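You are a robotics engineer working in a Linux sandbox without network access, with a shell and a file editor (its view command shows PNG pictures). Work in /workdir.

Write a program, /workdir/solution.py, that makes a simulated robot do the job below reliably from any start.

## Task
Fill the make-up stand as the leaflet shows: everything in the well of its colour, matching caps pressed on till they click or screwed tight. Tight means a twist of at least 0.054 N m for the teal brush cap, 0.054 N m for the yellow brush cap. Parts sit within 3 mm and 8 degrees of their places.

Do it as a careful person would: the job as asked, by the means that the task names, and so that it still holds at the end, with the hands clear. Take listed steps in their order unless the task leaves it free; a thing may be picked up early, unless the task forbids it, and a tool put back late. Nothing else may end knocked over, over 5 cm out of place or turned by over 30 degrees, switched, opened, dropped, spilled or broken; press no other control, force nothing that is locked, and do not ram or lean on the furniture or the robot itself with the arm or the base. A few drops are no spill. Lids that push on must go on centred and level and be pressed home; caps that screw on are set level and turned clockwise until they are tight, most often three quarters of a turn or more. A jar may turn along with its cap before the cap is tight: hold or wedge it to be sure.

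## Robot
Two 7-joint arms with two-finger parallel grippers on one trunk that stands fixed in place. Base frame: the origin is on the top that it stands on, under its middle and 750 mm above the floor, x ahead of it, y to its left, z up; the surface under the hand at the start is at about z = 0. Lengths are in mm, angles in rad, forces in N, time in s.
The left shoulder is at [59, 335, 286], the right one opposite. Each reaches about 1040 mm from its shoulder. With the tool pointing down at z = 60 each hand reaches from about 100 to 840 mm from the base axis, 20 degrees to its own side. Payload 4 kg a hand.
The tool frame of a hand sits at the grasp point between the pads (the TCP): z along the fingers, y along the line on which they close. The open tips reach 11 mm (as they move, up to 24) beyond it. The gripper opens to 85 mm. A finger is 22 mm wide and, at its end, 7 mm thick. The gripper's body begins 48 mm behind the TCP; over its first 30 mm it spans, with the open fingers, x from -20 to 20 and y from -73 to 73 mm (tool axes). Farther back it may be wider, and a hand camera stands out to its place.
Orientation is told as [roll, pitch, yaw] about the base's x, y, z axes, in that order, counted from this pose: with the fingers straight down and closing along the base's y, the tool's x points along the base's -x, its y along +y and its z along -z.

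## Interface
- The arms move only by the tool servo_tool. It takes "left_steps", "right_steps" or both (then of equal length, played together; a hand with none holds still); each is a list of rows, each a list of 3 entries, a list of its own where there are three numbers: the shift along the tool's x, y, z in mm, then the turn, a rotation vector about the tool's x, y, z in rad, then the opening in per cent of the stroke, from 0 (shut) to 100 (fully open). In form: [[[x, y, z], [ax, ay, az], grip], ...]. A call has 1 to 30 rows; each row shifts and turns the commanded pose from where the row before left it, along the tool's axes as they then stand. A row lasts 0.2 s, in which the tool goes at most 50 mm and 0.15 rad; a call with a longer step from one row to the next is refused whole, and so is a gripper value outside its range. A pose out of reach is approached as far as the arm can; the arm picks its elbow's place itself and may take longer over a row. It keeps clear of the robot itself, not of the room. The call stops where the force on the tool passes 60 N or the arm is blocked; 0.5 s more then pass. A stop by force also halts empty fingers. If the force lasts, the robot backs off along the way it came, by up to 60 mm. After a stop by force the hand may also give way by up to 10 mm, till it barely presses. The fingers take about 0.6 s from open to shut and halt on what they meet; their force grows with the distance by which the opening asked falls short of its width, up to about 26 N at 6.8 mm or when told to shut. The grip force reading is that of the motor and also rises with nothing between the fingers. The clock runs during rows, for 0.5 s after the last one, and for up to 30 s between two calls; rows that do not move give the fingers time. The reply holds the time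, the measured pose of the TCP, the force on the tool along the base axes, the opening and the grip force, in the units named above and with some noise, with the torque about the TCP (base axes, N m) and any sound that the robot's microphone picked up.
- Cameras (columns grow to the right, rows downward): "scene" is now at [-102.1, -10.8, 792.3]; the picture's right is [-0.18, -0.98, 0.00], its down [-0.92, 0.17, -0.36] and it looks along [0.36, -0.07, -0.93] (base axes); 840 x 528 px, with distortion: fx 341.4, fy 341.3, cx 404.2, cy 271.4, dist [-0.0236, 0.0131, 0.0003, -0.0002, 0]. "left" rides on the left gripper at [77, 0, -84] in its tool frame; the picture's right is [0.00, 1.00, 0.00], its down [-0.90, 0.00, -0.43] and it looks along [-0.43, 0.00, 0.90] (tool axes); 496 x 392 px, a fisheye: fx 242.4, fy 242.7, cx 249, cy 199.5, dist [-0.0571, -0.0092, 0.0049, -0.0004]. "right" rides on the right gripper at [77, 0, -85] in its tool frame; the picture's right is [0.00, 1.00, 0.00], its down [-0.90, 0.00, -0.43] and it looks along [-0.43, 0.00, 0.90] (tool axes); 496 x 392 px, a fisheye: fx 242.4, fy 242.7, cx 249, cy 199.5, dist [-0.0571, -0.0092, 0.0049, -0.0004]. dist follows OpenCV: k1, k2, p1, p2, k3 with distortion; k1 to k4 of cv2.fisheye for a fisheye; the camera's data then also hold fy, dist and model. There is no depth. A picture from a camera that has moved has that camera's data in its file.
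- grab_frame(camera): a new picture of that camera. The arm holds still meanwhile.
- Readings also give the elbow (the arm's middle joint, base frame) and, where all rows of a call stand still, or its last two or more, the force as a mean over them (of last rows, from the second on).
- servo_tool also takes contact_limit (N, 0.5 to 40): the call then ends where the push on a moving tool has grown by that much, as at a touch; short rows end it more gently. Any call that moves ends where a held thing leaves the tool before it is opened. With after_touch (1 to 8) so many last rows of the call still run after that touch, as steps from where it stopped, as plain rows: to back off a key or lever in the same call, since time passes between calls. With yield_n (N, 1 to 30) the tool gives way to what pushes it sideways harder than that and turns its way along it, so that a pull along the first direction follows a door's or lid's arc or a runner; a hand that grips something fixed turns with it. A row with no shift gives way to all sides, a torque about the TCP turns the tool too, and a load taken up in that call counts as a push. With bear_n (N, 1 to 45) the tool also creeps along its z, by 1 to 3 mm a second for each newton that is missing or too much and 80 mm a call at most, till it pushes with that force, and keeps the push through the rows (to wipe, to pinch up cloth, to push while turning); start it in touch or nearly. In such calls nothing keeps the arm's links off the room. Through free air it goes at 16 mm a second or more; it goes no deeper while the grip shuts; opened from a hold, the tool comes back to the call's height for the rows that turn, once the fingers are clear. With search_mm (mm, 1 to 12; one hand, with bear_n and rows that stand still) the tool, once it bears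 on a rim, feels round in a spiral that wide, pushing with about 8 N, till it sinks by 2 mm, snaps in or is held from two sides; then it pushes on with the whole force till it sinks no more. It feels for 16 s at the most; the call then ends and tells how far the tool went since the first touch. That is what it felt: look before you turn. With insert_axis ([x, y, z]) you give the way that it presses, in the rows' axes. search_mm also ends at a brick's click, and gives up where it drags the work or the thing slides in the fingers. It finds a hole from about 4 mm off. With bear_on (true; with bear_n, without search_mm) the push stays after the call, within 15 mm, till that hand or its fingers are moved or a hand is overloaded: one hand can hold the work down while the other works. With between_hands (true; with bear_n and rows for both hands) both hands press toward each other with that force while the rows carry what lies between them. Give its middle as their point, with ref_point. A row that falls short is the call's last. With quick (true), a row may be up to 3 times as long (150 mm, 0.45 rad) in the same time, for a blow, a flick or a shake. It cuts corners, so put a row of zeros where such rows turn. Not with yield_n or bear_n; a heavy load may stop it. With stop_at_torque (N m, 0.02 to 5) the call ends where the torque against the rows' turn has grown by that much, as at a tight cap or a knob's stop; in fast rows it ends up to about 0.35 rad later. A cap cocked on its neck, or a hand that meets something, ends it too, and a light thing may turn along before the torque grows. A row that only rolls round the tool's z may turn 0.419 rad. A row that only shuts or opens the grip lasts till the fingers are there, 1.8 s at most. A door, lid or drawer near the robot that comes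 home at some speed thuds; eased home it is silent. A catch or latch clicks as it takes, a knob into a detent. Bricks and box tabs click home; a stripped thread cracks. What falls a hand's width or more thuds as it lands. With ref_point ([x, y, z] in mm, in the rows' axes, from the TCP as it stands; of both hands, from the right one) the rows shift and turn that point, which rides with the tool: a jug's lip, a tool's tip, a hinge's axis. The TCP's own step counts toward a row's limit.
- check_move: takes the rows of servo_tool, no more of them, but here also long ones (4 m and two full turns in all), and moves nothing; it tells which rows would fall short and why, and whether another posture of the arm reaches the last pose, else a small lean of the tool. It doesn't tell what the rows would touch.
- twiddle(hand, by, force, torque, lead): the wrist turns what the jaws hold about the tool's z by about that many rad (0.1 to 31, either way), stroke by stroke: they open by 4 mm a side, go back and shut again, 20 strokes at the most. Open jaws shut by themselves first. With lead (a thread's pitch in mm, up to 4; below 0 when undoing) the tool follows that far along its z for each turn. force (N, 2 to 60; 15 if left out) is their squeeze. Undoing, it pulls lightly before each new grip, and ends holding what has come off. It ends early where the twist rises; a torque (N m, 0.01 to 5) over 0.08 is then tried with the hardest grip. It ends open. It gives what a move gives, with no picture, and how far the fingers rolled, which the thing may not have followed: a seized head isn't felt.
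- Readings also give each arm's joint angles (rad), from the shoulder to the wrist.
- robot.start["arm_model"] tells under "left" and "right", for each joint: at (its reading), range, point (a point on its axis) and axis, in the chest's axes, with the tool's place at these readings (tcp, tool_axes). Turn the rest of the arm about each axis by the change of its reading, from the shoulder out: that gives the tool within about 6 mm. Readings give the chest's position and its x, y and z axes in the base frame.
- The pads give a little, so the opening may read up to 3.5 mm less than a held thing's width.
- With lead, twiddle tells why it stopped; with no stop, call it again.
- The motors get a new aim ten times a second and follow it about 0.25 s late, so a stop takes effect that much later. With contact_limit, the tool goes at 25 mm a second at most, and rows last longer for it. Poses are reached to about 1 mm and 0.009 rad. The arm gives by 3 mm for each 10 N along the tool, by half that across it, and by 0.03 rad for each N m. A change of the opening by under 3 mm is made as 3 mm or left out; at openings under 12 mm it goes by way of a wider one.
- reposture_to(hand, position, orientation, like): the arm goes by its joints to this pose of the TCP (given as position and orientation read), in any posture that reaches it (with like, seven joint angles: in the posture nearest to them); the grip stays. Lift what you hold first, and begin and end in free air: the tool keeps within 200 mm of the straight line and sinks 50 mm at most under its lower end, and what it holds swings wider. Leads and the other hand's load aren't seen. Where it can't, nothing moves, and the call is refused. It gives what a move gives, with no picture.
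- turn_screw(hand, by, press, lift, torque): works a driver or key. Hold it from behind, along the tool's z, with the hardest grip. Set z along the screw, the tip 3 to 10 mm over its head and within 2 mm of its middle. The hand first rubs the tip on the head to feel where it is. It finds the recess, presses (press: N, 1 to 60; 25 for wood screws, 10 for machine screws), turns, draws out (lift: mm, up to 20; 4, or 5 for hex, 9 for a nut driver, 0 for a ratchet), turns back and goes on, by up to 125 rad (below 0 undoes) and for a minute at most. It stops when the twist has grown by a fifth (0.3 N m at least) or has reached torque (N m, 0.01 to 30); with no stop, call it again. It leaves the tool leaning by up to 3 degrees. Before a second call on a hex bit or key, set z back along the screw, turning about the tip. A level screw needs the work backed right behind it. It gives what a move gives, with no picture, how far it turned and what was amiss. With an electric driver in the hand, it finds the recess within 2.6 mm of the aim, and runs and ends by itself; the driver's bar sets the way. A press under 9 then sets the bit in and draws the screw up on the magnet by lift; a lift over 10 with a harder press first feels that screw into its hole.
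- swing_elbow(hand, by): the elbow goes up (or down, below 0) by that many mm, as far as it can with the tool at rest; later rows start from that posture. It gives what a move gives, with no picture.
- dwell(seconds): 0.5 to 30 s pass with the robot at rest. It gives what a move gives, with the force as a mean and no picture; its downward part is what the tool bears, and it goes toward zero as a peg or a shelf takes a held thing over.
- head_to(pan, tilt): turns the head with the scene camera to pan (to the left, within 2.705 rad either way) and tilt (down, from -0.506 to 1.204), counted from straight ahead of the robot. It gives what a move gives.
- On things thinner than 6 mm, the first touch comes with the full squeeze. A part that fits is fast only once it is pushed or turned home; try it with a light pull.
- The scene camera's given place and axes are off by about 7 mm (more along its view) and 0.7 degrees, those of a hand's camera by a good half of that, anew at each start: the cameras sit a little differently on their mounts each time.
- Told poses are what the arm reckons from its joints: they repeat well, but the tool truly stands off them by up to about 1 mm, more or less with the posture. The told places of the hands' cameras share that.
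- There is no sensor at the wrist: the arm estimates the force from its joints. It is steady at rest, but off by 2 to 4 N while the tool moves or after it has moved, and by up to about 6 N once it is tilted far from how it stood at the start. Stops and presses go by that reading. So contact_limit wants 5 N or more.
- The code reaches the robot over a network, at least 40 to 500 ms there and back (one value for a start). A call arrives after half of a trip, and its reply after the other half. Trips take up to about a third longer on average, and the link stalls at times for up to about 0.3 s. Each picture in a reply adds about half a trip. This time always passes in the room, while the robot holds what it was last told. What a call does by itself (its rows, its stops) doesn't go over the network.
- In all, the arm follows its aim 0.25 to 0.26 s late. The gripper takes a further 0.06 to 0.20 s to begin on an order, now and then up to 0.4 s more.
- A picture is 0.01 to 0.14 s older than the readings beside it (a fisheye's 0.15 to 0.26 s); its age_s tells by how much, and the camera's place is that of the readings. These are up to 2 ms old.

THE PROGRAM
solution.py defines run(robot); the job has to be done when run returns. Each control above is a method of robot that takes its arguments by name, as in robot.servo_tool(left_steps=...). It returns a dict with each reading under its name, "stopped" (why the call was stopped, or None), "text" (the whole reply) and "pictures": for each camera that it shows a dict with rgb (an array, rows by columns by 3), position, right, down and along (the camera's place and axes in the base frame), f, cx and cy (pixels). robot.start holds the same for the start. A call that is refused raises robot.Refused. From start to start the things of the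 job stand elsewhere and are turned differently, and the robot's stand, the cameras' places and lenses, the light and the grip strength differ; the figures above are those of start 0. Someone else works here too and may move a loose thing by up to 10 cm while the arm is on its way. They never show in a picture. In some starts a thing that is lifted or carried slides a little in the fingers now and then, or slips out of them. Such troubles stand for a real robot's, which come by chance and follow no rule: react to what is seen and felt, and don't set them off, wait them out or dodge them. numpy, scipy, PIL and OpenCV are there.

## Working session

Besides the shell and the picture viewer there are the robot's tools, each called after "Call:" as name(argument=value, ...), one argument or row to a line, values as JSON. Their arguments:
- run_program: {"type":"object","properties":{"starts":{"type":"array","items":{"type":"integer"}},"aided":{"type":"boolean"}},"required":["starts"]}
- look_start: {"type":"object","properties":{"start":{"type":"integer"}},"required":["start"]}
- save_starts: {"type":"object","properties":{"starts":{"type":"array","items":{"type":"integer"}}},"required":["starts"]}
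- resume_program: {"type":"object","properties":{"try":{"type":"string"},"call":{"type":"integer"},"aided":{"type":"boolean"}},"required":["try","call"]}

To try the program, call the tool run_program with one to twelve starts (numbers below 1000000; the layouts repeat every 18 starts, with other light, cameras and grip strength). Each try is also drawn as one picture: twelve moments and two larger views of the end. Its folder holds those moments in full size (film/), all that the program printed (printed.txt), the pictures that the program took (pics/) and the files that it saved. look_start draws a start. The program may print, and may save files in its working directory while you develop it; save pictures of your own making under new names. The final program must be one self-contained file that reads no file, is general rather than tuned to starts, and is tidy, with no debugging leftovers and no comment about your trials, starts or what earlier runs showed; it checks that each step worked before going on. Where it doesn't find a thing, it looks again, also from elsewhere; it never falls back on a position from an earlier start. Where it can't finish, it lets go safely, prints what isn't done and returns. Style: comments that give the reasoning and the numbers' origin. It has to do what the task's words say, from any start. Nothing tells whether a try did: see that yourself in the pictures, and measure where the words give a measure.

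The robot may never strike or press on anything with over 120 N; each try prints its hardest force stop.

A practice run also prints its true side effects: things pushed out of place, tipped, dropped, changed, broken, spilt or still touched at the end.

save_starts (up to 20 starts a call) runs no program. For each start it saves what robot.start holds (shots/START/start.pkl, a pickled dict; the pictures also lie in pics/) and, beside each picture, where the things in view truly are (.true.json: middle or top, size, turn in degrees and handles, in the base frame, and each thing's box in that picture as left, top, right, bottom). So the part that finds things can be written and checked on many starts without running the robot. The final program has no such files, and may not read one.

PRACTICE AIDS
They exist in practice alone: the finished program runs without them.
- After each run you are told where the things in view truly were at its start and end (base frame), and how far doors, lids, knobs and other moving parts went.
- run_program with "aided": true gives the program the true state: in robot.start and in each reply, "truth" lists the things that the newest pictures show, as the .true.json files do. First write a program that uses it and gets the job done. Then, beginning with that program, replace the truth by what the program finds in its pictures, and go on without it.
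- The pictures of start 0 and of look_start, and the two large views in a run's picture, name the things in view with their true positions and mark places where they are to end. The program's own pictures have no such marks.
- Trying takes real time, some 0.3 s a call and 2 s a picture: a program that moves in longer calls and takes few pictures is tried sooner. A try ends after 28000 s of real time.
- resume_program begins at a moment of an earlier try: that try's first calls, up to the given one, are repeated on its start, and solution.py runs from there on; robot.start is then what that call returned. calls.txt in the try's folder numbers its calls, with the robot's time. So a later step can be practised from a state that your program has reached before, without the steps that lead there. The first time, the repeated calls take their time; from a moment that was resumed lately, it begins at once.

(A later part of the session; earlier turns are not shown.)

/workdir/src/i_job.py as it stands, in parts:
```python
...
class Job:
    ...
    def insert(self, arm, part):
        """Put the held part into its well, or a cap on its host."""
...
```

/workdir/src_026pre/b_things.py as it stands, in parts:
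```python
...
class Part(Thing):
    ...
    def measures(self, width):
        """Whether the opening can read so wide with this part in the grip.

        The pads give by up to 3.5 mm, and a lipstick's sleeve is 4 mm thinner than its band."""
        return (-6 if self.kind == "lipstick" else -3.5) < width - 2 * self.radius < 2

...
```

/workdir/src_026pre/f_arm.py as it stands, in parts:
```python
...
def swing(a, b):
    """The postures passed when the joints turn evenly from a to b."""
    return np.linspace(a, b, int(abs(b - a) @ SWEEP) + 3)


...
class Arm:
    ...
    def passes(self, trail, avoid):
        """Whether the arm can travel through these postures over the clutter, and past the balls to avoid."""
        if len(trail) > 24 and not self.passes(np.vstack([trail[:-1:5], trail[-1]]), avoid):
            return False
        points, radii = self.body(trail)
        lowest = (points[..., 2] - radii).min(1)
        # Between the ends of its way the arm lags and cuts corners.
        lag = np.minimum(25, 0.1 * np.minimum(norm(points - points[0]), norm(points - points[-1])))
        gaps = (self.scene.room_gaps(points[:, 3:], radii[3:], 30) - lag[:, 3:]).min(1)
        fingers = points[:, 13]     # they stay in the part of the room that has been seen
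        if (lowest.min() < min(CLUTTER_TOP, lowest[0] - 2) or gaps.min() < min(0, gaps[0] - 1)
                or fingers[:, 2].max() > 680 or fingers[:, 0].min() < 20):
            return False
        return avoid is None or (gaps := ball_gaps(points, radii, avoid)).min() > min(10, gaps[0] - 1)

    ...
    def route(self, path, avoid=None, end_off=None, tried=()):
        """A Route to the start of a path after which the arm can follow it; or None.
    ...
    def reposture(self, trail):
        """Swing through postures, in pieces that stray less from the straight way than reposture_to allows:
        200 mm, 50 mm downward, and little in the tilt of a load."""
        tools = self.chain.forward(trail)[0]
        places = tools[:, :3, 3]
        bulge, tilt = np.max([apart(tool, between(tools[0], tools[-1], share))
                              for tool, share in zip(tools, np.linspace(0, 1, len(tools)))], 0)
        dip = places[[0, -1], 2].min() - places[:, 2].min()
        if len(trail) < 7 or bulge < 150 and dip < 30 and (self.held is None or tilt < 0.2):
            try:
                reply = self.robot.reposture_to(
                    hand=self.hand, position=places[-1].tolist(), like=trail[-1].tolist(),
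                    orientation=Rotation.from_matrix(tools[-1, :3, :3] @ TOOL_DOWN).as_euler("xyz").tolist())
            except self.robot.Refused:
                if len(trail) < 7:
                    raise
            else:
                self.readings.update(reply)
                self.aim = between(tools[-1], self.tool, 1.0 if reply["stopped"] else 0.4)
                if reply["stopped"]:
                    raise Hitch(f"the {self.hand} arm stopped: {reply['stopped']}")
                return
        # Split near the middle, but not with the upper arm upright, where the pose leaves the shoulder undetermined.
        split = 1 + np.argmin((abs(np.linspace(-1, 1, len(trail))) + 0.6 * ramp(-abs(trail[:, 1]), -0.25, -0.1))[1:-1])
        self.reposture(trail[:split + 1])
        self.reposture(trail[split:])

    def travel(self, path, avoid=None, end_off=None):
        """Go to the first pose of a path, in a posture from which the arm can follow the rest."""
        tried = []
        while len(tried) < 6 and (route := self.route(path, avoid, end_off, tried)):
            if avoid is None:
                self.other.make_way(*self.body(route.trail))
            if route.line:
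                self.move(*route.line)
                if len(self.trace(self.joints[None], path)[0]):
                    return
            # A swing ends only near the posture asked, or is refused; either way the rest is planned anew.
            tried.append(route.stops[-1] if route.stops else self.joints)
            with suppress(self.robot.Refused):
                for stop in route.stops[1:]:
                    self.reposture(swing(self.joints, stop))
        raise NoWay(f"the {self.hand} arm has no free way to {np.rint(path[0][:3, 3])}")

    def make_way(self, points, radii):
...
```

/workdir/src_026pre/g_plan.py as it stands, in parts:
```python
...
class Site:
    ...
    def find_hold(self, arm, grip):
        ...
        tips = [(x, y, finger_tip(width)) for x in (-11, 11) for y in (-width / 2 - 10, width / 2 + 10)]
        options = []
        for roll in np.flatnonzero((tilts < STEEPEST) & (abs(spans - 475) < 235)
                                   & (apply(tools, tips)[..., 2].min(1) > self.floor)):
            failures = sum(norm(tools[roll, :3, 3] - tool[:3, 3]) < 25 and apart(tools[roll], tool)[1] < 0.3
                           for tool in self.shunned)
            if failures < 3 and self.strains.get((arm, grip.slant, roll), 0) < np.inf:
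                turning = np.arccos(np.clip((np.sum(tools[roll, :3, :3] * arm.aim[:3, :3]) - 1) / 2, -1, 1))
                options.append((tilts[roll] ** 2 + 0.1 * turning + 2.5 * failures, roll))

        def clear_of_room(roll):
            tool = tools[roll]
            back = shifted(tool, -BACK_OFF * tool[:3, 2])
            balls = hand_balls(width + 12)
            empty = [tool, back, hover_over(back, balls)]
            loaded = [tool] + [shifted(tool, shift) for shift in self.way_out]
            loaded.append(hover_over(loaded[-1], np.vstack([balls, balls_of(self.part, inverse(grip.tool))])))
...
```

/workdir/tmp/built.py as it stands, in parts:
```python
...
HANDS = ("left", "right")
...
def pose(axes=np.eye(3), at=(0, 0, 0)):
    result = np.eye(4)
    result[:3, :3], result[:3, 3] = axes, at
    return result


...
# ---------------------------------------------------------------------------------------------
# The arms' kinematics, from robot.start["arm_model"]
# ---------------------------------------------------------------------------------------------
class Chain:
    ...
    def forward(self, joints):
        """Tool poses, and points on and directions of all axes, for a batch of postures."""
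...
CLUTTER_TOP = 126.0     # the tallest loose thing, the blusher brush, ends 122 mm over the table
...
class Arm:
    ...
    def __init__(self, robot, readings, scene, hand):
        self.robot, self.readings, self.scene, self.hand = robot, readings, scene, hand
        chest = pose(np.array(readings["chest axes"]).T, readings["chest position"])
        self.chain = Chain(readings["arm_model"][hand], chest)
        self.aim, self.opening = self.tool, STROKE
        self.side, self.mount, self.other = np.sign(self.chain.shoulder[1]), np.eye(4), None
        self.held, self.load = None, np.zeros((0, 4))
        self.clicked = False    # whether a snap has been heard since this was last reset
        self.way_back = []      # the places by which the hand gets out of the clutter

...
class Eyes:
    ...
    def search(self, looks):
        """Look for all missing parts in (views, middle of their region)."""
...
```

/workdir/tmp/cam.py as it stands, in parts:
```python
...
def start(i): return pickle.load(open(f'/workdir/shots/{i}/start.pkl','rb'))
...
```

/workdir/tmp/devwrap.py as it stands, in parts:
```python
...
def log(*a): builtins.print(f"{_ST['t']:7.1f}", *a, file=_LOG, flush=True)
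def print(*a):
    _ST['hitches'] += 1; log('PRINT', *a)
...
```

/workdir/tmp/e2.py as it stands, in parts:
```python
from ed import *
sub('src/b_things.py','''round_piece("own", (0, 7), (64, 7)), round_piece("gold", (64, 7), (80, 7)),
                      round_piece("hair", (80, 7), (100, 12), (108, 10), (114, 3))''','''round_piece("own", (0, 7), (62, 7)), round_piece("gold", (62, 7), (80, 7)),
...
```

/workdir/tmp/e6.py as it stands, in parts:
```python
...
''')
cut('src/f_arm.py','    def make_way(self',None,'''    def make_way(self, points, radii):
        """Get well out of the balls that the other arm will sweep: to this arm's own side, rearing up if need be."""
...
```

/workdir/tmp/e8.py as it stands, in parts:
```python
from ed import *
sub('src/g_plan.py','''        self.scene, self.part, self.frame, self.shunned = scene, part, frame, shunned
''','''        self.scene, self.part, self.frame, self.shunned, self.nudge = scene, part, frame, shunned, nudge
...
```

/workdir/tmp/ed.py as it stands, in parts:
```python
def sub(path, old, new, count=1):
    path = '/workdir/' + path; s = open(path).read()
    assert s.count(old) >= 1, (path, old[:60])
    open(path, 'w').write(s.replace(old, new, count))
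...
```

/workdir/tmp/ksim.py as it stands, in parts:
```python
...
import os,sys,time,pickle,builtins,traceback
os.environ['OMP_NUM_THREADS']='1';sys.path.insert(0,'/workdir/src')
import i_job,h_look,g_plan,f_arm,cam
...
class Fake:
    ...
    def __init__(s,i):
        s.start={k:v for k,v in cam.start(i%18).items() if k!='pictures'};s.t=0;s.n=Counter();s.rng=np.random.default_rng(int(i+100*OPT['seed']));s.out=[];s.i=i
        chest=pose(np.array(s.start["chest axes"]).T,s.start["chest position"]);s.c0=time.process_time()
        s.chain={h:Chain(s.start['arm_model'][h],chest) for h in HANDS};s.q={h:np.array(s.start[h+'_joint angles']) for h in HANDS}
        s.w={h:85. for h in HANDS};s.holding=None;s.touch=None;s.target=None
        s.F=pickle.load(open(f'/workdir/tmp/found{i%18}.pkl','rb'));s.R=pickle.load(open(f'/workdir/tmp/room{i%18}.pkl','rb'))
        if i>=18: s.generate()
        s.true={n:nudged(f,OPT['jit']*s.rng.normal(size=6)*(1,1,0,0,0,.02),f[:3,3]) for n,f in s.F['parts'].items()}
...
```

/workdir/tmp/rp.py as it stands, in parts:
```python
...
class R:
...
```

```bash
cd /workdir && cat > tmp/rs.py <<'E'
import os,sys,glob,re,ast
os.environ['OMP_NUM_THREADS']='1';sys.path.insert(0,'/workdir/src');sys.path.insert(0,'/workdir/tmp')
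from i_job import *
import cam
np.set_printoptions(precision=2,suppress=True,linewidth=200)
st=cam.start(0);chest=pose(np.array(st["chest axes"]).T,st["chest position"]);C={h:Chain(st['arm_model'][h],chest) for h in HANDS}
def f(h,q):
    T,p,_=C[h].forward(q);w=T[0,:3,3]-C[h].hand*T[0,:3,2];return f'tcp{np.rint(T[0,:3,3])} el{np.rint(p[0,3])} wr{np.rint(w)} q{np.array(q)}'
M=[]
for fn in sorted(glob.glob('/workdir/runs/0[12]*/log.txt')):
    for l in open(fn):
        if 'REFUSED reposture' in l and '[[' in l:
            h='left' if ' left [[' in l else 'right';a=l[l.index('[['):];i=a.index(']]')+2;J=ast.literal_eval(a[:i]);like=ast.literal_eval(a[i:].strip())
            print('REF',fn.split('/')[3],h[0],f(h,like),'from',np.array(J[HANDS.index(h)]))
        m=re.search(r'#\d+ ([lr]) .* q \[(.*?)\] miss ([\d.]+)',l)
        if m:
            h='left' if m[1]=='l' else 'right';q=[float(x) for x in m[2].split()];M.append((float(m[3]),*C[h].forward(q)[1][0,3],*q))
            if float(m[3])>.22: print('MISS',fn.split('/')[3],m[3],h[0],f(h,q))
M=np.array(M);print(len(M),np.percentile(M[:,0],(50,90,97,99)));print(M[np.argsort(M[:,1])[:15]])
E
python3 tmp/rs.py | cut -c1-220
```

```text
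REF 017_start1 r tcp[ 285. -166.  278.] el[ 178. -387.  686.] wr[ 320. -127.  583.] q[-0.37  0.33 -1.32  1.85  0.3   1.4  -0.82] from [-2.02 -0.68 -2.29  1.97  0.28  0.99  1.06]
REF 017_start1 r tcp[ 364. -197.  352.] el[  78. -356.  706.] wr[ 317. -158.  656.] q[-0.65  0.09 -1.3   1.71  0.28  1.37 -0.9 ] from [-2.02 -0.68 -2.29  1.97  0.28  0.99  1.06]
REF 017_start1 r tcp[ 425. -118.  403.] el[ 118. -393.  698.] wr[ 382. -222.  692.] q[-0.71  0.22 -1.26  1.53 -0.02  1.25 -0.62] from [-2.02 -0.68 -2.29  1.97  0.28  0.99  1.06]
REF 017_start1 r tcp[ 481. -288.  416.] el[  85. -386.  702.] wr[ 377. -272.  707.] q[-0.99  0.16 -1.34  1.52  0.33  1.28 -0.96] from [-2.02 -0.68 -2.29  1.97  0.28  0.99  1.06]
REF 017_start1 r tcp[ 348. -142.  293.] el[ 123. -389.  698.] wr[ 310. -157.  600.] q[-0.63  0.22 -1.43  1.87  0.3   1.14 -0.92] from [-2.02 -0.68 -2.29  1.97  0.28  0.99  1.06]
REF 017_start1 r tcp[ 408. -233.  319.] el[  86. -360.  705.] wr[ 353. -216.  623.] q[-0.64  0.1  -1.09  1.79  0.24  1.17 -0.68] from [-2.02 -0.68 -2.29  1.97  0.28  0.99  1.06]
REF 017_start1 r tcp[ 376. -179.  375.] el[  88. -376.  704.] wr[ 332. -179.  681.] q[-0.81  0.14 -1.46  1.63  0.23  1.39  1.84] from [-2.02 -0.68 -2.29  1.97  0.28  0.99  1.06]
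REF 017_start1 r tcp[ 376. -184.  370.] el[  77. -360.  705.] wr[ 338. -186.  677.] q[-0.75  0.09 -1.31  1.64  0.15  1.37  1.93] from [-2.02 -0.68 -2.29  1.97  0.28  0.99  1.06]
REF 017_start7 l tcp[324. -35. 190.] el[194. 177. 655.] wr[312. 219. 366.] q[-2.37 -0.49 -2.57  2.38  1.45 -1.15 -0.44] from [ 0.87  0.27 -0.46  2.35  0.85  0.99  0.59]
REF 017_start7 l tcp[324. -35. 190.] el[172. 107. 625.] wr[311. 219. 366.] q[-2.1  -0.62 -2.17  2.37  1.45 -1.4  -0.49] from [ 0.87  0.27 -0.46  2.35  0.85  0.99  0.59]
REF 017_start7 l tcp[397. -51. 366.] el[ -2. 290. 700.] wr[187. 105. 530.] q[-0.72 -0.16 -1.58  2.14  1.42  0.09  0.03] from [ 0.87  0.27 -0.46  2.35  0.85  0.99  0.59]
REF 017_start8 l tcp[338.  48. 196.] el[192. 148. 642.] wr[340. -77. 479.] q[ 0.97  0.56  0.    1.55  0.23  1.38 -2.63] from [-1.83 -0.23 -1.93  2.26  0.06  1.13 -2.48]
REF 017_start8 l tcp[261. 187. 374.] el[ 62. 352. 706.] wr[347. 226. 668.] q[-1.01  0.06 -1.4   1.68 -0.16  1.66 -0.01] from [-1.87 -0.62 -2.57  1.54 -0.02  1.36 -2.32]
REF 017_start8 r tcp[239.  38. 194.] el[ 415. -430.  490.] wr[ 421. -139.  371.] q[ 2.83 -1.08  1.82  1.99  0.09  0.75  1.52] from [ 2.58 -0.78  1.92  2.05  0.11  0.76 -1.67]
REF 017_start8 r tcp[240.  38. 194.] el[ 381. -394.  551.] wr[ 421. -139.  372.] q[ 2.9  -0.9   2.05  1.99 -0.26  0.78  1.88] from [ 2.58 -0.78  1.92  2.05  0.11  0.76 -1.67]
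REF 017_start8 r tcp[290. -45. 314.] el[  67. -360.  706.] wr[ 303. -190.  587.] q[ 1.52 -0.08  0.95  2.01 -0.44  0.99  0.47] from [ 2.58 -0.78  1.92  2.05  0.11  0.76 -1.67]
REF 017_start8 r tcp[240.  38. 194.] el[ 238. -157.  626.] wr[ 421. -139.  371.] q[ 0.8   0.62  0.44  1.98 -1.1   1.43  2.68] from [ 2.58 -0.78  1.92  2.05  0.11  0.76 -1.67]
REF 017_start8 r tcp[508.  25. 508.] el[  67. -363.  705.] wr[ 303. -192.  588.] q[ 1.53 -0.09  0.96  2.01  1.14 -0.23 -1.13] from [ 2.58 -0.78  1.92  2.05  0.11  0.76 -1.67]
REF 017_start8 r tcp[495.  38. 489.] el[  63. -354.  706.] wr[ 290. -171.  588.] q[ 1.38 -0.06  0.74  2.    1.22 -0.14 -1.21] from [ 2.58 -0.78  1.92  2.05  0.11  0.76 -1.67]
MISS 020_start4 0.25 l tcp[575. 109. 447.] el[ 55. 335. 707.] wr[316. 218. 576.] q[-0.2 -0.  -0.6  2.   1.4  0.  -0.4]
REF 020_start4 l tcp[298.   4. 329.] el[149. 374. 695.] wr[271.  93. 625.] q[-0.35  0.25 -1.43  1.77  0.21  1.04  1.49] from [-1.92 -0.4  -2.32  1.95 -0.36  0.94 -0.22]
REF 020_start4 l tcp[298.   4. 329.] el[149. 374. 695.] wr[271.  93. 625.] q[-0.35  0.25 -1.43  1.77  0.21  1.04  1.49] from [-1.58 -0.23 -2.16  1.91 -0.2   0.95  0.17]
REF 020_start6 l tcp[314.  30. 321.] el[158. 339. 695.] wr[335.  89. 624.] q[-0.01  0.25 -0.91  1.66  0.02  1.23 -0.09] from [-1.46 -0.26 -1.61  1.75 -0.2   1.2   0.69]
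REF 020_start6 l tcp[361. 110. 365.] el[ 50. 334. 707.] wr[315. 169. 666.] q[-0.72  0.   -1.25  1.7  -0.09  1.22  0.29] from [-1.46 -0.26 -1.61  1.75 -0.2   1.2   0.69]
MISS 020_start7 0.25 r tcp[ 507. -373.  282.] el[  63. -335.  707.] wr[ 295. -305.  497.] q[0.3 0.  0.2 2.3 1.3 0.3 0.6]
REF 020_start7 r tcp[516. 172. 492.] el[ 290. -274.  634.] wr[327. -58. 408.] q[ 0.27  0.61 -0.74  2.01  0.08 -1.18  1.11] from [-0.6   0.32 -0.79  2.36  2.38 -0.55  2.02]
MISS 020_start7 0.53 l tcp[137. 387. 449.] el[-249.  507.  510.] wr[-103.  235.  570.] q[ 0.5 -1.  -0.7  2.2  0.6  1.7  1.4]
REF 020_start9 r tcp[478. -25. 378.] el[  47. -331.  707.] wr[ 274. -195.  537.] q[-1.19  0.01 -1.7   2.14 -1.7   0.15 -1.25] from [-0.38  0.22 -1.22  2.   -1.93 -0.39 -1.71]
REF 020_start9 l tcp[223.  69. 191.] el[174. 315. 691.] wr[223.  69. 501.] q[ 0.2   0.29 -0.98  2.08  0.3   0.92  2.84] from [-0.95 -0.07 -1.62  2.01 -0.05  0.96  0.47]
REF 020_start9 l tcp[-254.   68.  690.] el[-261.  576.  402.] wr[-335.  358.  616.] q[ 0.64 -1.28 -0.75  1.59 -0.2   0.73  0.71] from [ 1.14 -0.83  0.12  1.85  0.06  1.01  1.68]
MISS 020_start9 1.23 l tcp[ 38. 151. 733.] el[145. 556. 631.] wr[-120.  417.  729.] q[ 1.9 -0.6 -0.7  1.7  1.2  1.6  0.1]
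REF 020_start9 l tcp[-254.   68.  690.] el[-261.  576.  402.] wr[-335.  358.  616.] q[ 0.64 -1.28 -0.75  1.59 -0.2   0.73  0.71] from [ 1.93 -0.58 -0.7   1.71  1.18  1.56  0.15]
REF 020_start9 l tcp[146. -80. 169.] el[-219.   55.  440.] wr[ -74. -207.  347.] q[-0.81 -1.18 -1.95  1.42 -0.13  1.42 -1.81] from [ 0.92 -0.8  -1.36  1.58  0.98  1.03 -0.19]
REF 020_start9 l tcp[207. -74. 182.] el[-228.   56.  426.] wr[   3. -155.  400.] q[-0.79 -1.22 -1.61  1.64 -0.47  1.21  0.26] from [-0.8  -1.18 -1.58  1.59 -0.59  1.39 -1.33]
REF 020_start9 l tcp[187. -72. 178.] el[-226.   57.  432.] wr[   3. -158.  412.] q[-0.79 -1.2  -1.6   1.62 -0.52  1.28 -0.42] from [-0.8  -1.18 -1.58  1.59 -0.59  1.39 -1.33]
REF 020_start9 l tcp[ 192. -101.  256.] el[-233.   79.  455.] wr[ -34. -164.  457.] q[-0.74 -1.14 -1.56  1.52 -0.33  1.27  0.18] from [-0.8  -1.18 -1.58  1.59 -0.59  1.39 -1.33]
REF 020_start9 l tcp[247. -82. 195.] el[-233.   56.  413.] wr[   3. -149.  373.] q[-0.78 -1.25 -1.65  1.68 -0.34  1.02  1.85] from [-0.74 -1.14 -1.57  1.52 -0.33  1.27  0.17]
REF 021_start16 l tcp[124. 421. 317.] el[-105.  470.  647.] wr[186. 355. 614.] q[ 0.68 -0.55  0.4   2.19  0.34  1.73  0.36] from [ 0.96  0.15  0.51  1.77 -0.05  1.6   1.17]
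REF 021_start16 l tcp[124. 421. 317.] el[-105.  470.  647.] wr[186. 355. 614.] q[ 0.68 -0.55  0.4   2.19  0.34  1.73  0.36] from [ 0.8  -0.24  0.44  2.01  0.17  1.67  0.72]
REF 021_start16 l tcp[124. 421. 317.] el[-105.  470.  647.] wr[186. 355. 614.] q[ 0.68 -0.55  0.4   2.19  0.34  1.73  0.36] from [ 0.7  -0.39  0.41  2.1   0.25  1.69  0.56]
REF 021_start16 l tcp[313. 167. 189.] el[216.  74. 582.] wr[469.  11. 406.] q[-2.17 -0.78 -2.54  1.53 -0.11  1.69  0.47] from [-2.05 -0.45 -2.32  2.36  0.25  1.05 -2.51]
REF 021_start16 l tcp[288.  29. 257.] el[157. 339. 695.] wr[290.  87. 561.] q[-0.01  0.25 -0.98  1.89  0.11  0.96 -0.16] from [-1.85 -0.18 -2.23  2.15 -0.18  0.89  0.52]
REF 021_start17 l tcp[300.  33. 358.] el[158. 310. 695.] wr[339.  54. 664.] q[ 0.27  0.25 -0.66  1.48  0.01  1.49  1.12] from [-1.26 -0.24 -1.65  1.82 -0.19  1.23  1.44]
REF 021_start17 l tcp[ 339. -190.  541.] el[ 47. 336. 707.] wr[195.  71. 626.] q[-0.52 -0.01 -1.55  1.83 -1.07  0.03  0.42] from [ 0.15  0.26 -1.04  1.89 -1.52 -0.59  0.44]
REF 021_start17 l tcp[395. -26. 335.] el[ 46. 334. 707.] wr[223. 153. 519.] q[-0.47 -0.01 -1.25  2.21 -1.62  0.03  0.02] from [ 0.32  0.24 -0.74  2.27 -1.85 -0.61  0.29]
REF 021_start17 l tcp[343. -69. 301.] el[  9. 229. 692.] wr[250. 139. 511.] q[-1.21 -0.25 -1.72  2.16 -1.41  0.64 -0.23] from [-0.33 -0.01 -1.11  2.21 -1.65  0.03  0.05]
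REF 021_start2 r tcp[270. 108. 267.] el[ 220. -252.  667.] wr[ 341. -167.  390.] q[ 0.48  0.44 -0.05  2.21  1.54 -1.06 -0.26] from [ 0.61  0.28 -0.25  2.14  1.22  0.29  0.22]
REF 021_start3 l tcp[340. -39. 355.] el[159. 333. 695.] wr[342.  84. 639.] q[ 0.04  0.25 -0.85  1.59 -0.09  1.08 -2.41] from [-1.43 -0.27 -2.02  1.81 -0.29  1.03 -2.05]
REF 021_start3 l tcp[325.  -0. 383.] el[ 49. 335. 707.] wr[269. 114. 665.] q[-0.73  0.   -1.5   1.7  -0.16  1.04 -2.25] from [-1.43 -0.27 -2.02  1.81 -0.29  1.03 -2.05]
REF 021_start3 l tcp[340. -39. 355.] el[159. 333. 695.] wr[342.  84. 639.] q[ 0.04  0.25 -0.85  1.59 -0.09  1.08 -2.41] from [-0.81  0.02 -1.58  1.7  -0.15  1.04 -2.26]
REF 024_start0 l tcp[479.  20. 445.] el[120. 284. 700.] wr[233.  -2. 631.] q[ 0.74  0.19 -0.42  1.62  1.04  1.19  0.1 ] from [ 0.87  0.28  0.21  1.97  1.43 -0.07  0.59]
REF 024_start0 l tcp[230.  49. 377.] el[149. 403. 691.] wr[274. 115. 676.] q[-0.58  0.29 -1.7   1.67  0.06  1.38  0.71] from [-1.98 -0.69 -1.64  2.34 -0.64  1.56  0.1 ]
REF 024_start0 l tcp[294.  80. 278.] el[160. 350. 694.] wr[322. 104. 585.] q[-0.12  0.26 -1.02  1.8   0.1   1.2  -0.07] from [-1.87 -0.47 -1.6   2.16 -0.32  1.09  1.25]
REF 024_start0 l tcp[294.  80. 278.] el[160. 350. 694.] wr[322. 104. 585.] q[-0.12  0.26 -1.02  1.8   0.1   1.2  -0.07] from [-1.34 -0.23 -1.45  2.05 -0.17  1.13  0.82]
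REF 024_start15 r tcp[ 345. -288.  175.] el[ 401. -304.  532.] wr[345. -43. 365.] q[ 0.1   0.96 -1.12  1.96  0.91  1.89  2.97] from [ 0.74  0.87 -1.07  1.52  0.62  1.82 -0.28]
REF 024_start9 r tcp[111. 186. 390.] el[ 175. -313.  690.] wr[248. -57. 524.] q[ 0.22  0.29 -0.92  1.98 -1.25  0.72 -0.68] from [ 0.33  0.31 -0.73  2.15 -1.68 -0.14  0.04]
REF 025_start13 r tcp[537.  52. 408.] el[ 140. -282.  696.] wr[ 394. -191.  536.] q[ 0.6   0.22  0.26  1.89  1.52 -0.64 -0.77] from [ 1.04  0.2   0.29  1.87  1.05  0.39 -0.06]
REF 026_start22 l tcp[ 63. 243. 568.] el[-344.  370.  396.] wr[-188.  394.  668.] q[ 0.09 -1.31  0.14  1.82 -0.41  1.49 -1.34] from [ 0.11 -0.16 -0.36  1.75  0.6   0.72 -1.19]
REF 026_start22 l tcp[ 63. 243. 568.] el[-344.  370.  396.] wr[-188.  394.  668.] q[ 0.09 -1.31  0.14  1.82 -0.41  1.49 -1.34] from [ 0.07 -0.74 -0.11  1.79  0.07  1.1  -1.24]
MISS 026_start22 0.89 l tcp[177. 270. 593.] el[-173.   99.  549.] wr[-92. 344. 728.] q[-0.8 -0.9  0.4  1.8 -0.8  1.8 -0.4]
MISS 026_start22 1.24 l tcp[ 55. 248. 564.] el[-138.  650.  474.] wr[-193.  405.  663.] q[ 1.  -1.1 -0.6  1.8  0.4  1.5 -2.6]
REF 026_start25 l tcp[216. 122. 239.] el[142. 381. 696.] wr[252. 127. 546.] q[-0.44  0.24 -1.45  2.06  0.15  1.1   1.41] from [-1.12 -0.01 -1.88  2.08 -0.32  1.31  0.16]
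MISS 026_start27 0.3 r tcp[377. 160. 219.] el[ 177. -217.  674.] wr[275. -25. 445.] q[ 0.8  0.4 -0.2  2.  -0.8 -0.  -0.7]
REF 026_start27 r tcp[114. 185. 389.] el[ 177. -314.  690.] wr[251. -59. 522.] q[ 0.21  0.29 -0.92  1.98 -1.25  0.72 -0.67] from [ 0.34  0.3  -0.71  2.16 -1.67 -0.13  0.02]
REF 026_start33 l tcp[ 198. -246.  527.] el[112. 311. 703.] wr[148.  -2. 711.] q[ 0.5   0.14 -0.94  1.47  0.2   0.66 -1.15] from [-1.32 -0.17 -2.09  1.84 -1.07  1.04 -0.7 ]
782 [0.02 0.1  0.18 0.19]
[[   0.01 -333.48  301.73  432.44   -0.1    -1.2    -1.5     2.4    -0.4     0.8    -1.1 ]
 [   0.07 -333.4   301.11  432.5    -0.1    -1.2    -1.4     1.5    -0.1     1.1    -0.6 ]
 [   0.06 -317.24 -305.56  471.27   -0.1    -1.1    -1.8     2.4    -0.1     1.     -1.9 ]
 [   0.02 -314.62 -375.59  472.33    0.1    -1.1    -0.9     2.3     0.      0.8    -1.3 ]
 [   0.05 -307.85 -417.56  471.16    0.2    -1.1    -1.7     2.3    -0.2     0.9    -1.7 ]
 [   0.   -280.15  482.14  481.13    0.4    -1.1     0.9     2.2     0.3     1.2     0.7 ]
 [   0.53 -249.19  506.72  509.75    0.5    -1.     -0.7     2.2     0.6     1.7     1.4 ]
 [   0.01 -249.14  506.25  510.17    0.5    -1.     -0.6     2.      0.2     1.3     0.2 ]
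 [   0.05 -242.18  335.25  578.55   -0.     -0.8    -0.1     1.6     0.1     1.9    -1.4 ]
 [   0.03 -241.74  335.22  579.     -0.     -0.8     0.      1.6    -0.      1.8    -1.1 ]
 [   0.08 -240.27 -365.75  578.6     0.1    -0.8    -0.1     1.6     0.2     1.9    -2.6 ]
 [   0.01 -238.14  275.16  577.66   -0.2    -0.8    -0.3     2.     -0.3     1.4     1.3 ]
 [   0.   -237.96 -399.63  575.01    0.2    -0.8    -1.1     2.4     0.2     0.6    -1.6 ]
 [   0.01 -236.8   275.13  579.     -0.2    -0.8    -0.      1.9     0.1     1.5    -2.3 ]
 [   0.   -236.6    95.53  471.08   -0.7    -1.1    -1.6     1.5    -0.3     1.3     0.2 ]]
```

```bash
cd /workdir && awk '$1>60 && $1<260' runs/026_start22/log.txt | grep -v "pic \|LOSE\|travel\|look_round" | grep -v "FOUND.*\(cap\|lipstick\|blusher\)" | cut -c1-190; echo; awk '$1>150 && $1<345' runs/026_start24/log.txt | grep -v "pic \|LOSE\|travel\|look_round" | cut -c1-190
```

```text
   62.6 ROOM [426.  -6.] [300. 426.] [310.2 240.2] [ 310.  -259.4]
   62.6 FOUND teal nail polish [348.8 373.9  13.8] z[-0.62, 0.79, -0.0] err [-1.2  0.9 -0.2] tilt 90/90
   62.6 FOUND yellow nail polish [241.4 245.6  33.2] z[0.0, -0.0, 1.0] err [-0.6 -0.4  0.2] tilt 0/0
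   62.6 PLAN 7.7s teal nail polish [348.8 373.9  13.8] z[-0.62, 0.79, -0.0] left (114, 1) 3.8 40.0 -> [ 273.  -110.2   14. ] z[0.5, -0.87, 0.0]
   89.9 refit teal nail polish [ 1.1 -0.7  0. ] 0.5deg err [-0.1  0.2 -0.2] tilt 90/90
   96.0 #32 l approach.lower.feel 24 [371.8 344.9  72.9] F [ 0.2 -0.6  2.4] w 40.0
   96.0 PRINT nail polish: the teal nail polish may have been moved
   99.0 #34 l do_step.withdraw.move 9 [372.2 345.  173.4] F [ 1.  -0.6  1. ] w 40.0
  114.8 FOUND teal nail polish [400.7 379.8  13.8] z[-0.55, 0.83, 0.0] err [-1.3  0.8 -0.2] tilt 90/90
  114.8 PLAN 1.3s yellow nail polish [241.4 245.6  33.2] z[0.0, -0.0, 1.0] left (12, 1) 0.3 40.0 -> None
  122.3 refit yellow nail polish [-4.6  1.   0. ] 1.1deg err [-5.2  0.6  0.2] tilt 0/0
  127.7 #45 l approach.lower.feel 20 [248.5 246.7  92.6] F [ 0.  -1.6  1.1] w 40.0
  127.7 refit yellow nail polish [ 4.5 -0.6  0. ] 0.6deg err [-0.7  0.   0.2] tilt 0/0
  131.3 #47 l approach.lower.feel 12 [244.8 246.7  54.1] F [-0.2  0.3  0.9] w 40.0
  132.8 #48 l g.take.grip 2 [245.  246.7  54.3] F [-0.3  0.6  1.6] w 28.1
  135.7 #49 l deliver.withdraw.move 11 [244.8 245.6 196. ] F [ 1.4 -1.1  0.8] w 28.1
  140.4 inhand yellow nail polish true [ 0.2 -0.2 -0.4] 1
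  146.7 #53 l insert.lower.feel 25 [219.    3.2  91.3] F [ 0.2 -2.3  1.9] w 28.1
  146.7 inhand yellow nail polish true [ 0.1 -0.1  0.5] 1
  150.2 #55 l insert.sink.feel 12 [218.9   3.   60.3] F [-0.6 -0.8  3.5] w 28.1 stopped in row 11 (left hand): TOUCH
  151.8 #56 l insert.release.grip 2 [218.9   3.   60.3] F [-0.5 -1.3  2.7] w 39.7
  154.5 #57 l release.withdraw.move 10 [226.2  -1.2 174.3] F [ 0.7 -0.4  0. ] w 39.7
  154.5 refit yellow nail polish [0.9 0.1 0. ] 0.3deg err [0.2 0.5 0. ] tilt 0/0
  154.5 PLAN 8.1s teal nail polish [400.7 379.8  13.8] z[-0.55, 0.83, 0.0] left (102, 1) 1.3 40.0 -> [ 273.  -110.2   14. ] z[0.5, -0.87, 0.0]
  166.2 refit teal nail polish [ 1.3 -0.3  0. ] 1.4deg err [ 0.   0.4 -0.2] tilt 90/90
  172.4 #61 l approach.lower.feel 25 [397.4 360.   71.1] F [ 1.6 -2.  -1.2] w 39.7
  172.4 refit teal nail polish [-0.3 -0.   0. ] 0.7deg err [-0.3  0.4 -0.2] tilt 90/90
  172.4 ends teal nail polish 0.69 1.3
  176.1 #63 l approach.lower.feel 12 [400.6 372.4  33.9] F [ 1.1 -1.9 -0.6] w 39.7
  177.6 #64 l g.take.grip 2 [400.7 372.3  36.9] F [-0.7 -0.8  5.7] w 30.5
  179.9 #65 l g.take.grip 2 [400.6 371.7  37.7] F [ 0.3 -0.2  0.4] w 40.8
  179.9 PRINT nail polish: the fingers shut to 30.5 mm, not on the teal nail polish
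  183.1 #66 l do_step.withdraw.move 12 [396.9 359.6 180.3] F [-1.2 -1.5  0.5] w 40.8
  198.7 FOUND teal nail polish [403.3 380.6  13.9] z[-0.53, 0.85, -0.0] err [-0.7  0.6 -0.1] tilt 90/90
  198.7 PLAN 6.1s teal nail polish [403.3 380.6  13.9] z[-0.53, 0.85, -0.0] left (114, 1) 0.0 33.0 -> [200.2 -87.   14. ] z[0.87, 0.5, 0.0]
  212.4 refit teal nail polish [ 0.8 -0.5  0. ] 0.7deg err [ 0.1  0.1 -0.1] tilt 90/90
  218.6 #77 l approach.lower.feel 25 [418.9 357.4  65.2] F [ 0.  -2.2  2.9] w 32.7
  218.6 refit teal nail polish [-0.3  0.1  0. ] 0.0deg err [-0.2  0.2 -0.1] tilt 90/90
  218.6 ends teal nail polish 0.35 0.89
  222.0 #79 l approach.lower.feel 11 [409.8 371.1  28.9] F [ 0.8 -0.5  1.5] w 32.7
  223.3 #80 l g.take.grip 2 [409.9 371.   29. ] F [ 0.6 -0.5  2.2] w 28.1
  226.6 #81 l deliver.withdraw.move 13 [410.2 336.1 174.8] F [ 0.4 -3.4 -1.3] w 28.1
  233.4 inhand teal nail polish true [ 0.2  0.3 -0.1] 90
  240.8 #85 l deliver.lay_down.feel 30 [190.6 -91.9  31.7] F [ 2.3 -2.  -1.1] w 28.1
  242.1 #86 l deliver.lay_down.feel 3 [190.7 -92.   29. ] F [-0.2 -1.  -0.2] w 28.1 stopped in row 3 (left hand): TOUCH
  243.6 #87 l lay_down.release.grip 2 [190.8 -92.   28.9] F [ 0.  -1.  -0.4] w 40.0
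  246.7 #88 l release.withdraw.move 12 [176.5 -99.8 172.8] F [ 0.3 -0.4  0.1] w 40.0
  246.7 PLAN 4.5s teal nail polish [200.2 -87.   14. ] z[0.87, 0.5, 0.0] right (90, 1) 0.1 40.0 -> [ 273.  -110.2   14. ] z[0.5, -0.87, 0.0]
  259.5 stand moved [ 2.  -1.2] err [ 0.9 -0.5  0.1] tilt 0/0
  259.5 refit teal nail polish [0.9 0.7 0. ] 1.0deg err [ 0.1  0.7 -0. ] tilt 90/90

  151.1 #53 l g.take.grip 2 [345.  332.3  43. ] F [0.8 0.1 0.3] w 18.9
  154.1 #54 l deliver.withdraw.move 11 [346.  332.  183.8] F [-1.   0.7 -1.4] w 18.9
  156.8 inhand purple lipstick true [-0.7  0.4  0.3] 0
  164.4 #57 l deliver.lay_down.feel 30 [317.2 103.   38.3] F [-0.5  1.4 -1.3] w 18.9
  165.8 #58 l deliver.lay_down.feel 3 [317.1 102.8  35. ] F [ 0.   0.7 -0.7] w 18.9 stopped in row 3 (left hand): TOUCH
  167.3 #59 l lay_down.release.grip 2 [317.  102.8  35. ] F [-0.1  0.5 -1.5] w 30.8
  170.7 #60 l release.withdraw.move 12 [322.2  97.8 175.5] F [-1.  -0.6 -0.6] w 30.8
  170.7 PLAN 6.5s yellow nail polish [286.4 385.   14.1] z[0.13, 0.99, 0.0] left (114, 1) 1.4 40.0 -> [309. 165.  22.] z[-1.0, 0.0, 0.0]
  180.1 refit yellow nail polish [-0.5 -0.6  0. ] 0.6deg err [-0.1  0.4  0.1] tilt 90/90
  186.8 #63 l approach.lower.feel 25 [294.7 360.3  69.9] F [ 0.   1.8 -1.2] w 40.0
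  186.8 refit yellow nail polish [-0.1  0.1  0. ] 0.8deg err [-0.3  0.5  0.1] tilt 90/90
  186.8 ends yellow nail polish 0.2 0.57
  190.7 #65 l approach.lower.feel 12 [288.8 376.8  34.4] F [1.  0.3 0.3] w 40.0
  192.3 #66 l g.take.grip 2 [289.3 376.7  35.9] F [1.7 0.4 3.7] w 31.2
  194.4 #67 l g.take.grip 2 [289.  376.6  36. ] F [ 1.4  1.5 -0.2] w 40.0
  194.4 PRINT nail polish: the fingers shut to 31.2 mm, not on the yellow nail polish
  197.7 #68 l do_step.withdraw.move 12 [296.1 359.8 179.6] F [ 0.   0.8 -1.9] w 40.0
  213.8 FOUND yellow nail polish [286.1 385.3  14.1] z[0.12, 0.99, 0.0] err [0.1 0.3 0.1] tilt 90/90
  213.8 PLAN 6.8s yellow nail polish [286.1 385.3  14.1] z[0.12, 0.99, 0.0] left (114, 1) 1.4 40.0 -> [309. 165.  22.] z[-1.0, 0.0, 0.0]
  230.7 refit yellow nail polish [-0.3 -0.3  0. ] 1.2deg err [-0.3  0.   0.1] tilt 90/90
  237.4 #80 l approach.lower.feel 25 [295.6 361.   69.9] F [ 0.6 -0.4 -1. ] w 40.0
  237.4 refit yellow nail polish [-0.   0.2  0. ] 0.7deg err [-0.3  0.2  0.1] tilt 90/90
  237.4 ends yellow nail polish 0.29 0.88
  241.4 #82 l approach.lower.feel 12 [289.6 377.6  35.1] F [ 0.1 -2.  -1.3] w 40.0
  242.9 #83 l g.take.grip 2 [289.7 377.5  36.4] F [ 0.8 -1.9  4. ] w 30.8
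  244.8 #84 l g.take.grip 2 [289.5 377.4  36.4] F [ 0.4 -2.3 -0.3] w 40.0
  244.8 PRINT nail polish: the fingers shut to 30.8 mm, not on the yellow nail polish
  248.0 #85 l do_step.withdraw.move 12 [295.9 360.8 179.3] F [-1.1  0.7  0.4] w 40.0
  264.1 FOUND yellow nail polish [287.6 385.2  14.1] z[0.12, 0.99, 0.0] err [-0.4  0.2  0.1] tilt 90/90
  264.1 PLAN 8.4s yellow nail polish [287.6 385.2  14.1] z[0.12, 0.99, 0.0] right (114, 1) 3.6 40.0 -> [ 297.  -204.8   22. ] z[-0.5, 0.87, 0.0]
  288.6 refit yellow nail polish [-1.4  0.7  0. ] 0.7deg err [-1.8  0.9  0.1] tilt 90/90
  294.8 #99 r approach.lower.feel 23 [284.5 369.8  72.7] F [ 0.7 -1.3  3. ] w 40.0
  294.8 refit yellow nail polish [-0.   0.2  0. ] 0.2deg err [-1.8  1.1  0.1] tilt 90/90
  294.8 ends yellow nail polish 0.39 0.89
  298.7 #101 r approach.lower.feel 11 [286.6 386.1  36.2] F [ 1.8 -1.9  2.1] w 40.0
  300.4 #102 r g.take.grip 2 [286.6 386.1  36.2] F [ 0.9 -2.   3.8] w 27.9
  303.9 #103 r deliver.withdraw.move 13 [268.5 355.7 181.7] F [ 1.9 -2.9  0.4] w 27.9
  314.6 inhand yellow nail polish true [ 1.3  0.  -1.8] 90
  322.5 #107 r deliver.lay_down.feel 30 [ 296.8 -204.4   43.5] F [ 0.9 -2.   3. ] w 27.9 stopped in row 30 (right hand): TOUCH
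  324.1 #108 r lay_down.release.grip 2 [ 296.9 -204.4   43.5] F [ 1.4 -1.8  2.4] w 40.0
  327.2 #109 r release.withdraw.move 11 [ 305.8 -218.5  172.8] F [ 1.5 -1.3  1.1] w 40.0
  327.2 PLAN 0.3s yellow nail polish [ 297.  -204.8   22. ] z[-0.5, 0.87, 0.0] right (55, 0) 0.3 40.0 -> None
  336.5 stand moved [-1.1  0.3] err [-1.3  0.8  0.1] tilt 0/0
  336.5 refit yellow nail polish [-0.8 -1.   0. ] 0.4deg err [-1.8  0.2 -0. ] tilt 90/90
  342.9 #113 r approach.lower.feel 24 [ 277.  -172.6   68.5] F [-0.5  1.8  0.8] w 40.0
  342.9 PRINT nail polish: the yellow brush cap may have been moved
```

```bash
cd /workdir/tmp && cat rp.py | head -50; python3 - <<'E'
from rp import *
for name,ts in (('026_start22',(172.4,218.6)),('026_start24',(186.8,237.4,294.8))):
    r=R(name)
    for e in r.P:
        if any(abs(e['t']-t)<.1 for t in ts):
            T=e['tool'][e['cam']];F=e['parts'][e['part']][0];print(name,e['t'],np.round(F[:3,:3].T@T[:3,1],2),np.round(T[:3,1],2))
E
```

```text
"""replay helper: R('014_start10'); r.view(k), r.scene(k), r.show([k..])"""
import sys, os, pickle, glob
os.environ['OMP_NUM_THREADS']='1'
sys.path.insert(0,'/workdir/src')
from i_job import *
from PIL import Image
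np.set_printoptions(precision=2, suppress=True, linewidth=200)
def grid(ims,n):
    h=max(i.shape[0] for i in ims);w=max(i.shape[1] for i in ims)
    ims=[np.pad(i,((0,h-i.shape[0]),(0,w-i.shape[1]),(0,0))) for i in ims]
    ims=ims+[ims[0]*0]*(-len(ims)%n)
    return np.vstack([np.hstack(ims[i:i+n]) for i in range(0,len(ims),n)])
class FakeArm:
    def __init__(s,e,h): s.hand=h; s.tool=e['tool'][h]; s.width=e['width'][h]; s.mount=e['mount'][h]; s.aim=s.tool
class R:
    def __init__(s,name):
        s.dir='/workdir/runs/'+name; s.P=pickle.load(open(s.dir+'/pics.pkl','rb')); s.name=name
        s.files=sorted((f for f in glob.glob(s.dir+'/pics/*.png') if not os.path.basename(f).startswith('000_')),key=lambda f:int(os.path.basename(f).split('_')[0]))
    def at(s,t): return int(np.argmin([abs(p['t']-t) for p in s.P]))
    def truth(s,k):
        T={}
        for p in s.P[:k+1]: T.update({t['name']:t for t in p['truth'] or []})
        return T
    def arm(s,k): return FakeArm(s.P[k],s.P[k]['cam'])
    def view(s,k):
        e=s.P[k];p=dict(e['p']);p['rgb']=np.array(Image.open(s.files[k]).convert('RGB'))
        v=View(p,e['mount'].get(e['cam'],np.eye(4)),0.5)
        v.usable=v.open_to(None,[make_hand(e['tool'][h],e['width'][h]) for h in HANDS]); return v
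    def scene(s,k):
        e=s.P[k];sc=Scene();sc.stand.frame=e['stand']
        sc.boards={h:Thing(h+' board',[box_piece('wood',BOARD_HALF,BOARD_TOP)],f) for h,f in e['boards'].items()}
        for p in sc.parts:
            p.frame,p.sunk=e['parts'][p.name]
            if p.name in e['placed']: sc.place(p,p.frame)
        sc.by={p.name:p for p in sc.parts}
        return sc
    def draw(s,k,zoom=1,over=True):
        v=s.view(k);sc=s.scene(k);e=s.P[k]
        im=cv2.resize(np.clip(v.rgb*190,0,255).astype(np.uint8)[:,:,::-1],None,fx=zoom,fy=zoom,interpolation=cv2.INTER_CUBIC)
        things=[(p,p.frame) for p in sc.others()]+[(b,b.frame) for b in (sc.stand,*sc.boards.values()) if b.frame is not None]
        if e['held'] is not None: things.append((sc.by[e['part']],e['tool'][e['cam']]@e['held']))
        for p,f in things if over else ():
            for _,rim,_ in v.rims(p,f):
                q=np.rint(((v.project(rim)+.5)*zoom-.5)*16).astype(np.int32)
                cv2.polylines(im,[q],True,(0,255,0),1,cv2.LINE_AA,4)
        cv2.putText(im,f"{k} t={e['t']:.0f}",(4,14),0,.5,(255,255,255),1)
        return im
    def show(s,ks,n=3,zoom=1,over=True): cv2.imwrite('/workdir/tmp/o.png',grid([s.draw(k,zoom,over) for k in ks],min(n,len(ks))))
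def crop(v,p,frame,size=100,px=200,paint=True):
    c=v.project(p.middle(frame));k=px/(size*v.scale(p.middle(frame)))
026_start22 172.4 [ 0.25  0.97 -0.  ] [-0.82 -0.51 -0.25]
026_start22 218.6 [-0.  1. -0.] [-0.84 -0.54  0.  ]
026_start24 186.8 [-0.25  0.97 -0.01] [-0.96  0.13  0.25]
026_start24 237.4 [-0.24  0.97 -0.  ] [-0.96  0.14  0.24]
026_start24 294.8 [ 0.  1. -0.] [-0.99  0.13 -0.  ]
```

```bash
cd /workdir && python3 - <<'E'
import sys; sys.path.insert(0,'tmp')
from ed import *
sub('src/f_arm.py','''        self.reposture(trail[:split + 1])
        self.reposture(trail[split:])
''','''        self.reposture(trail[:split + 1])
        if abs(self.joints - trail[split]).max() < 0.25:
            self.reposture(trail[split:])
''')
sub('src/f_arm.py','''                for stop in route.stops[1:]:
                    self.reposture(swing(self.joints, stop))
''','''                for stop in route.stops[1:]:
                    if self.passes(trail := swing(self.joints, stop), avoid):
                        self.reposture(trail)
''')
sub('src/f_arm.py','''        fingers = points[:, 13]     # they stay in the part of the room that has been seen
        if (lowest.min() < min(CLUTTER_TOP, lowest[0] - 2) or gaps.min() < min(0, gaps[0] - 1)
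                or fingers[:, 2].max() > 680 or fingers[:, 0].min() < 20):
            return False
''','''        # The hand stays in the part of the room that has been seen.
        gaps = np.min([gaps, 680 - points[:, 13, 2], points[:, 13, 0] - 20, points[:, 13:, 0].min(1) + 30], 0)
        if lowest.min() < min(CLUTTER_TOP, lowest[0] - 2) or gaps.min() < min(0, gaps[0] - 1):
            return False
''')
sub('src/g_plan.py','''                options.append((tilts[roll] ** 2 + 0.1 * turning + 2.5 * failures, roll))''','''                askew = self.part.square and roll > 3
                options.append((tilts[roll] ** 2 + 0.1 * turning + 2.5 * failures + 3 * askew, roll))''')
sub('src/b_things.py','''        The pads give by up to 3.5 mm, and a lipstick's sleeve is 4 mm thinner than its band."""
        return (-6 if self.kind == "lipstick" else -3.5) < width - 2 * self.radius < 2''','''        The pads give by up to 3.5 mm, a lipstick's sleeve is 4 mm thinner than its band, and a bottle that is taken
        askew only turns square to the pads once it is lifted."""
        return (-6 if self.kind == "lipstick" else -3.5) < width - 2 * self.radius < (5 if self.square else 2)''')
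E
grep -n "def passes" -A 16 src/f_arm.py; for r in 026_start33:259.8 026_start33:542.6 026_start24:342.9 026_start27:777.3 026_start33:198.2; do awk -v t=${r#*:} '$1>t-8 && $1<t+30' runs/${r%:*}/log.txt | grep "PRINT\|FOUND\|stand moved\|ends" | cut -c1-150; echo; done
```

```text
217:    def passes(self, trail, avoid):
218-        """Whether the arm can travel through these postures over the clutter, and past the balls to avoid."""
219-        if len(trail) > 24 and not self.passes(np.vstack([trail[:-1:5], trail[-1]]), avoid):
220-            return False
221-        points, radii = self.body(trail)
222-        lowest = (points[..., 2] - radii).min(1)
223-        # Between the ends of its way the arm lags and cuts corners.
224-        lag = np.minimum(25, 0.1 * np.minimum(norm(points - points[0]), norm(points - points[-1])))
225-        gaps = (self.scene.room_gaps(points[:, 3:], radii[3:], 30) - lag[:, 3:]).min(1)
226-        # The hand stays in the part of the room that has been seen.
227-        gaps = np.min([gaps, 680 - points[:, 13, 2], points[:, 13, 0] - 20, points[:, 13:, 0].min(1) + 30], 0)
228-        if lowest.min() < min(CLUTTER_TOP, lowest[0] - 2) or gaps.min() < min(0, gaps[0] - 1):
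229-            return False
230-        return avoid is None or (gaps := ball_gaps(points, radii, avoid)).min() > min(10, gaps[0] - 1)
231-
232-    def lines(self, goal):
233-        """Ways for the servo to a pose: straight, or in an arch, on which the hand may roll the long way round."""
  253.6 stand moved [-0.6 -2.4] err [-0.7 -0.9  0.1] tilt 0/0
  259.8 PRINT nail polish: the pink lipstick cap may have been moved
  277.8 FOUND pink lipstick cap [ 253.1 -311.3   29.8] z[-0.0, -0.0, 1.0] err [-0.9 -0.3 -0.2] tilt 0/0

  542.6 PRINT brush cap: the yellow brush cap may have been moved
  559.9 FOUND yellow brush cap [ 332.6 -304.6   18.2] z[-0.04, 1.0, -0.03] err [-1.4 -0.6  0.2] tilt 92/92
  569.5 ends yellow brush cap 0.93 1.03

  336.5 stand moved [-1.1  0.3] err [-1.3  0.8  0.1] tilt 0/0
  342.9 PRINT nail polish: the yellow brush cap may have been moved
  362.5 FOUND yellow brush cap [ 261.2 -293.2   18.1] z[0.8, 0.6, -0.03] err [-0.8  0.8  0.1] tilt 92/92

  777.3 PRINT lipstick cap: the stand may have been moved

  198.2 PRINT nail polish: the yellow nail polish points the other way
  211.7 ends yellow nail polish 1.54 3.11
```

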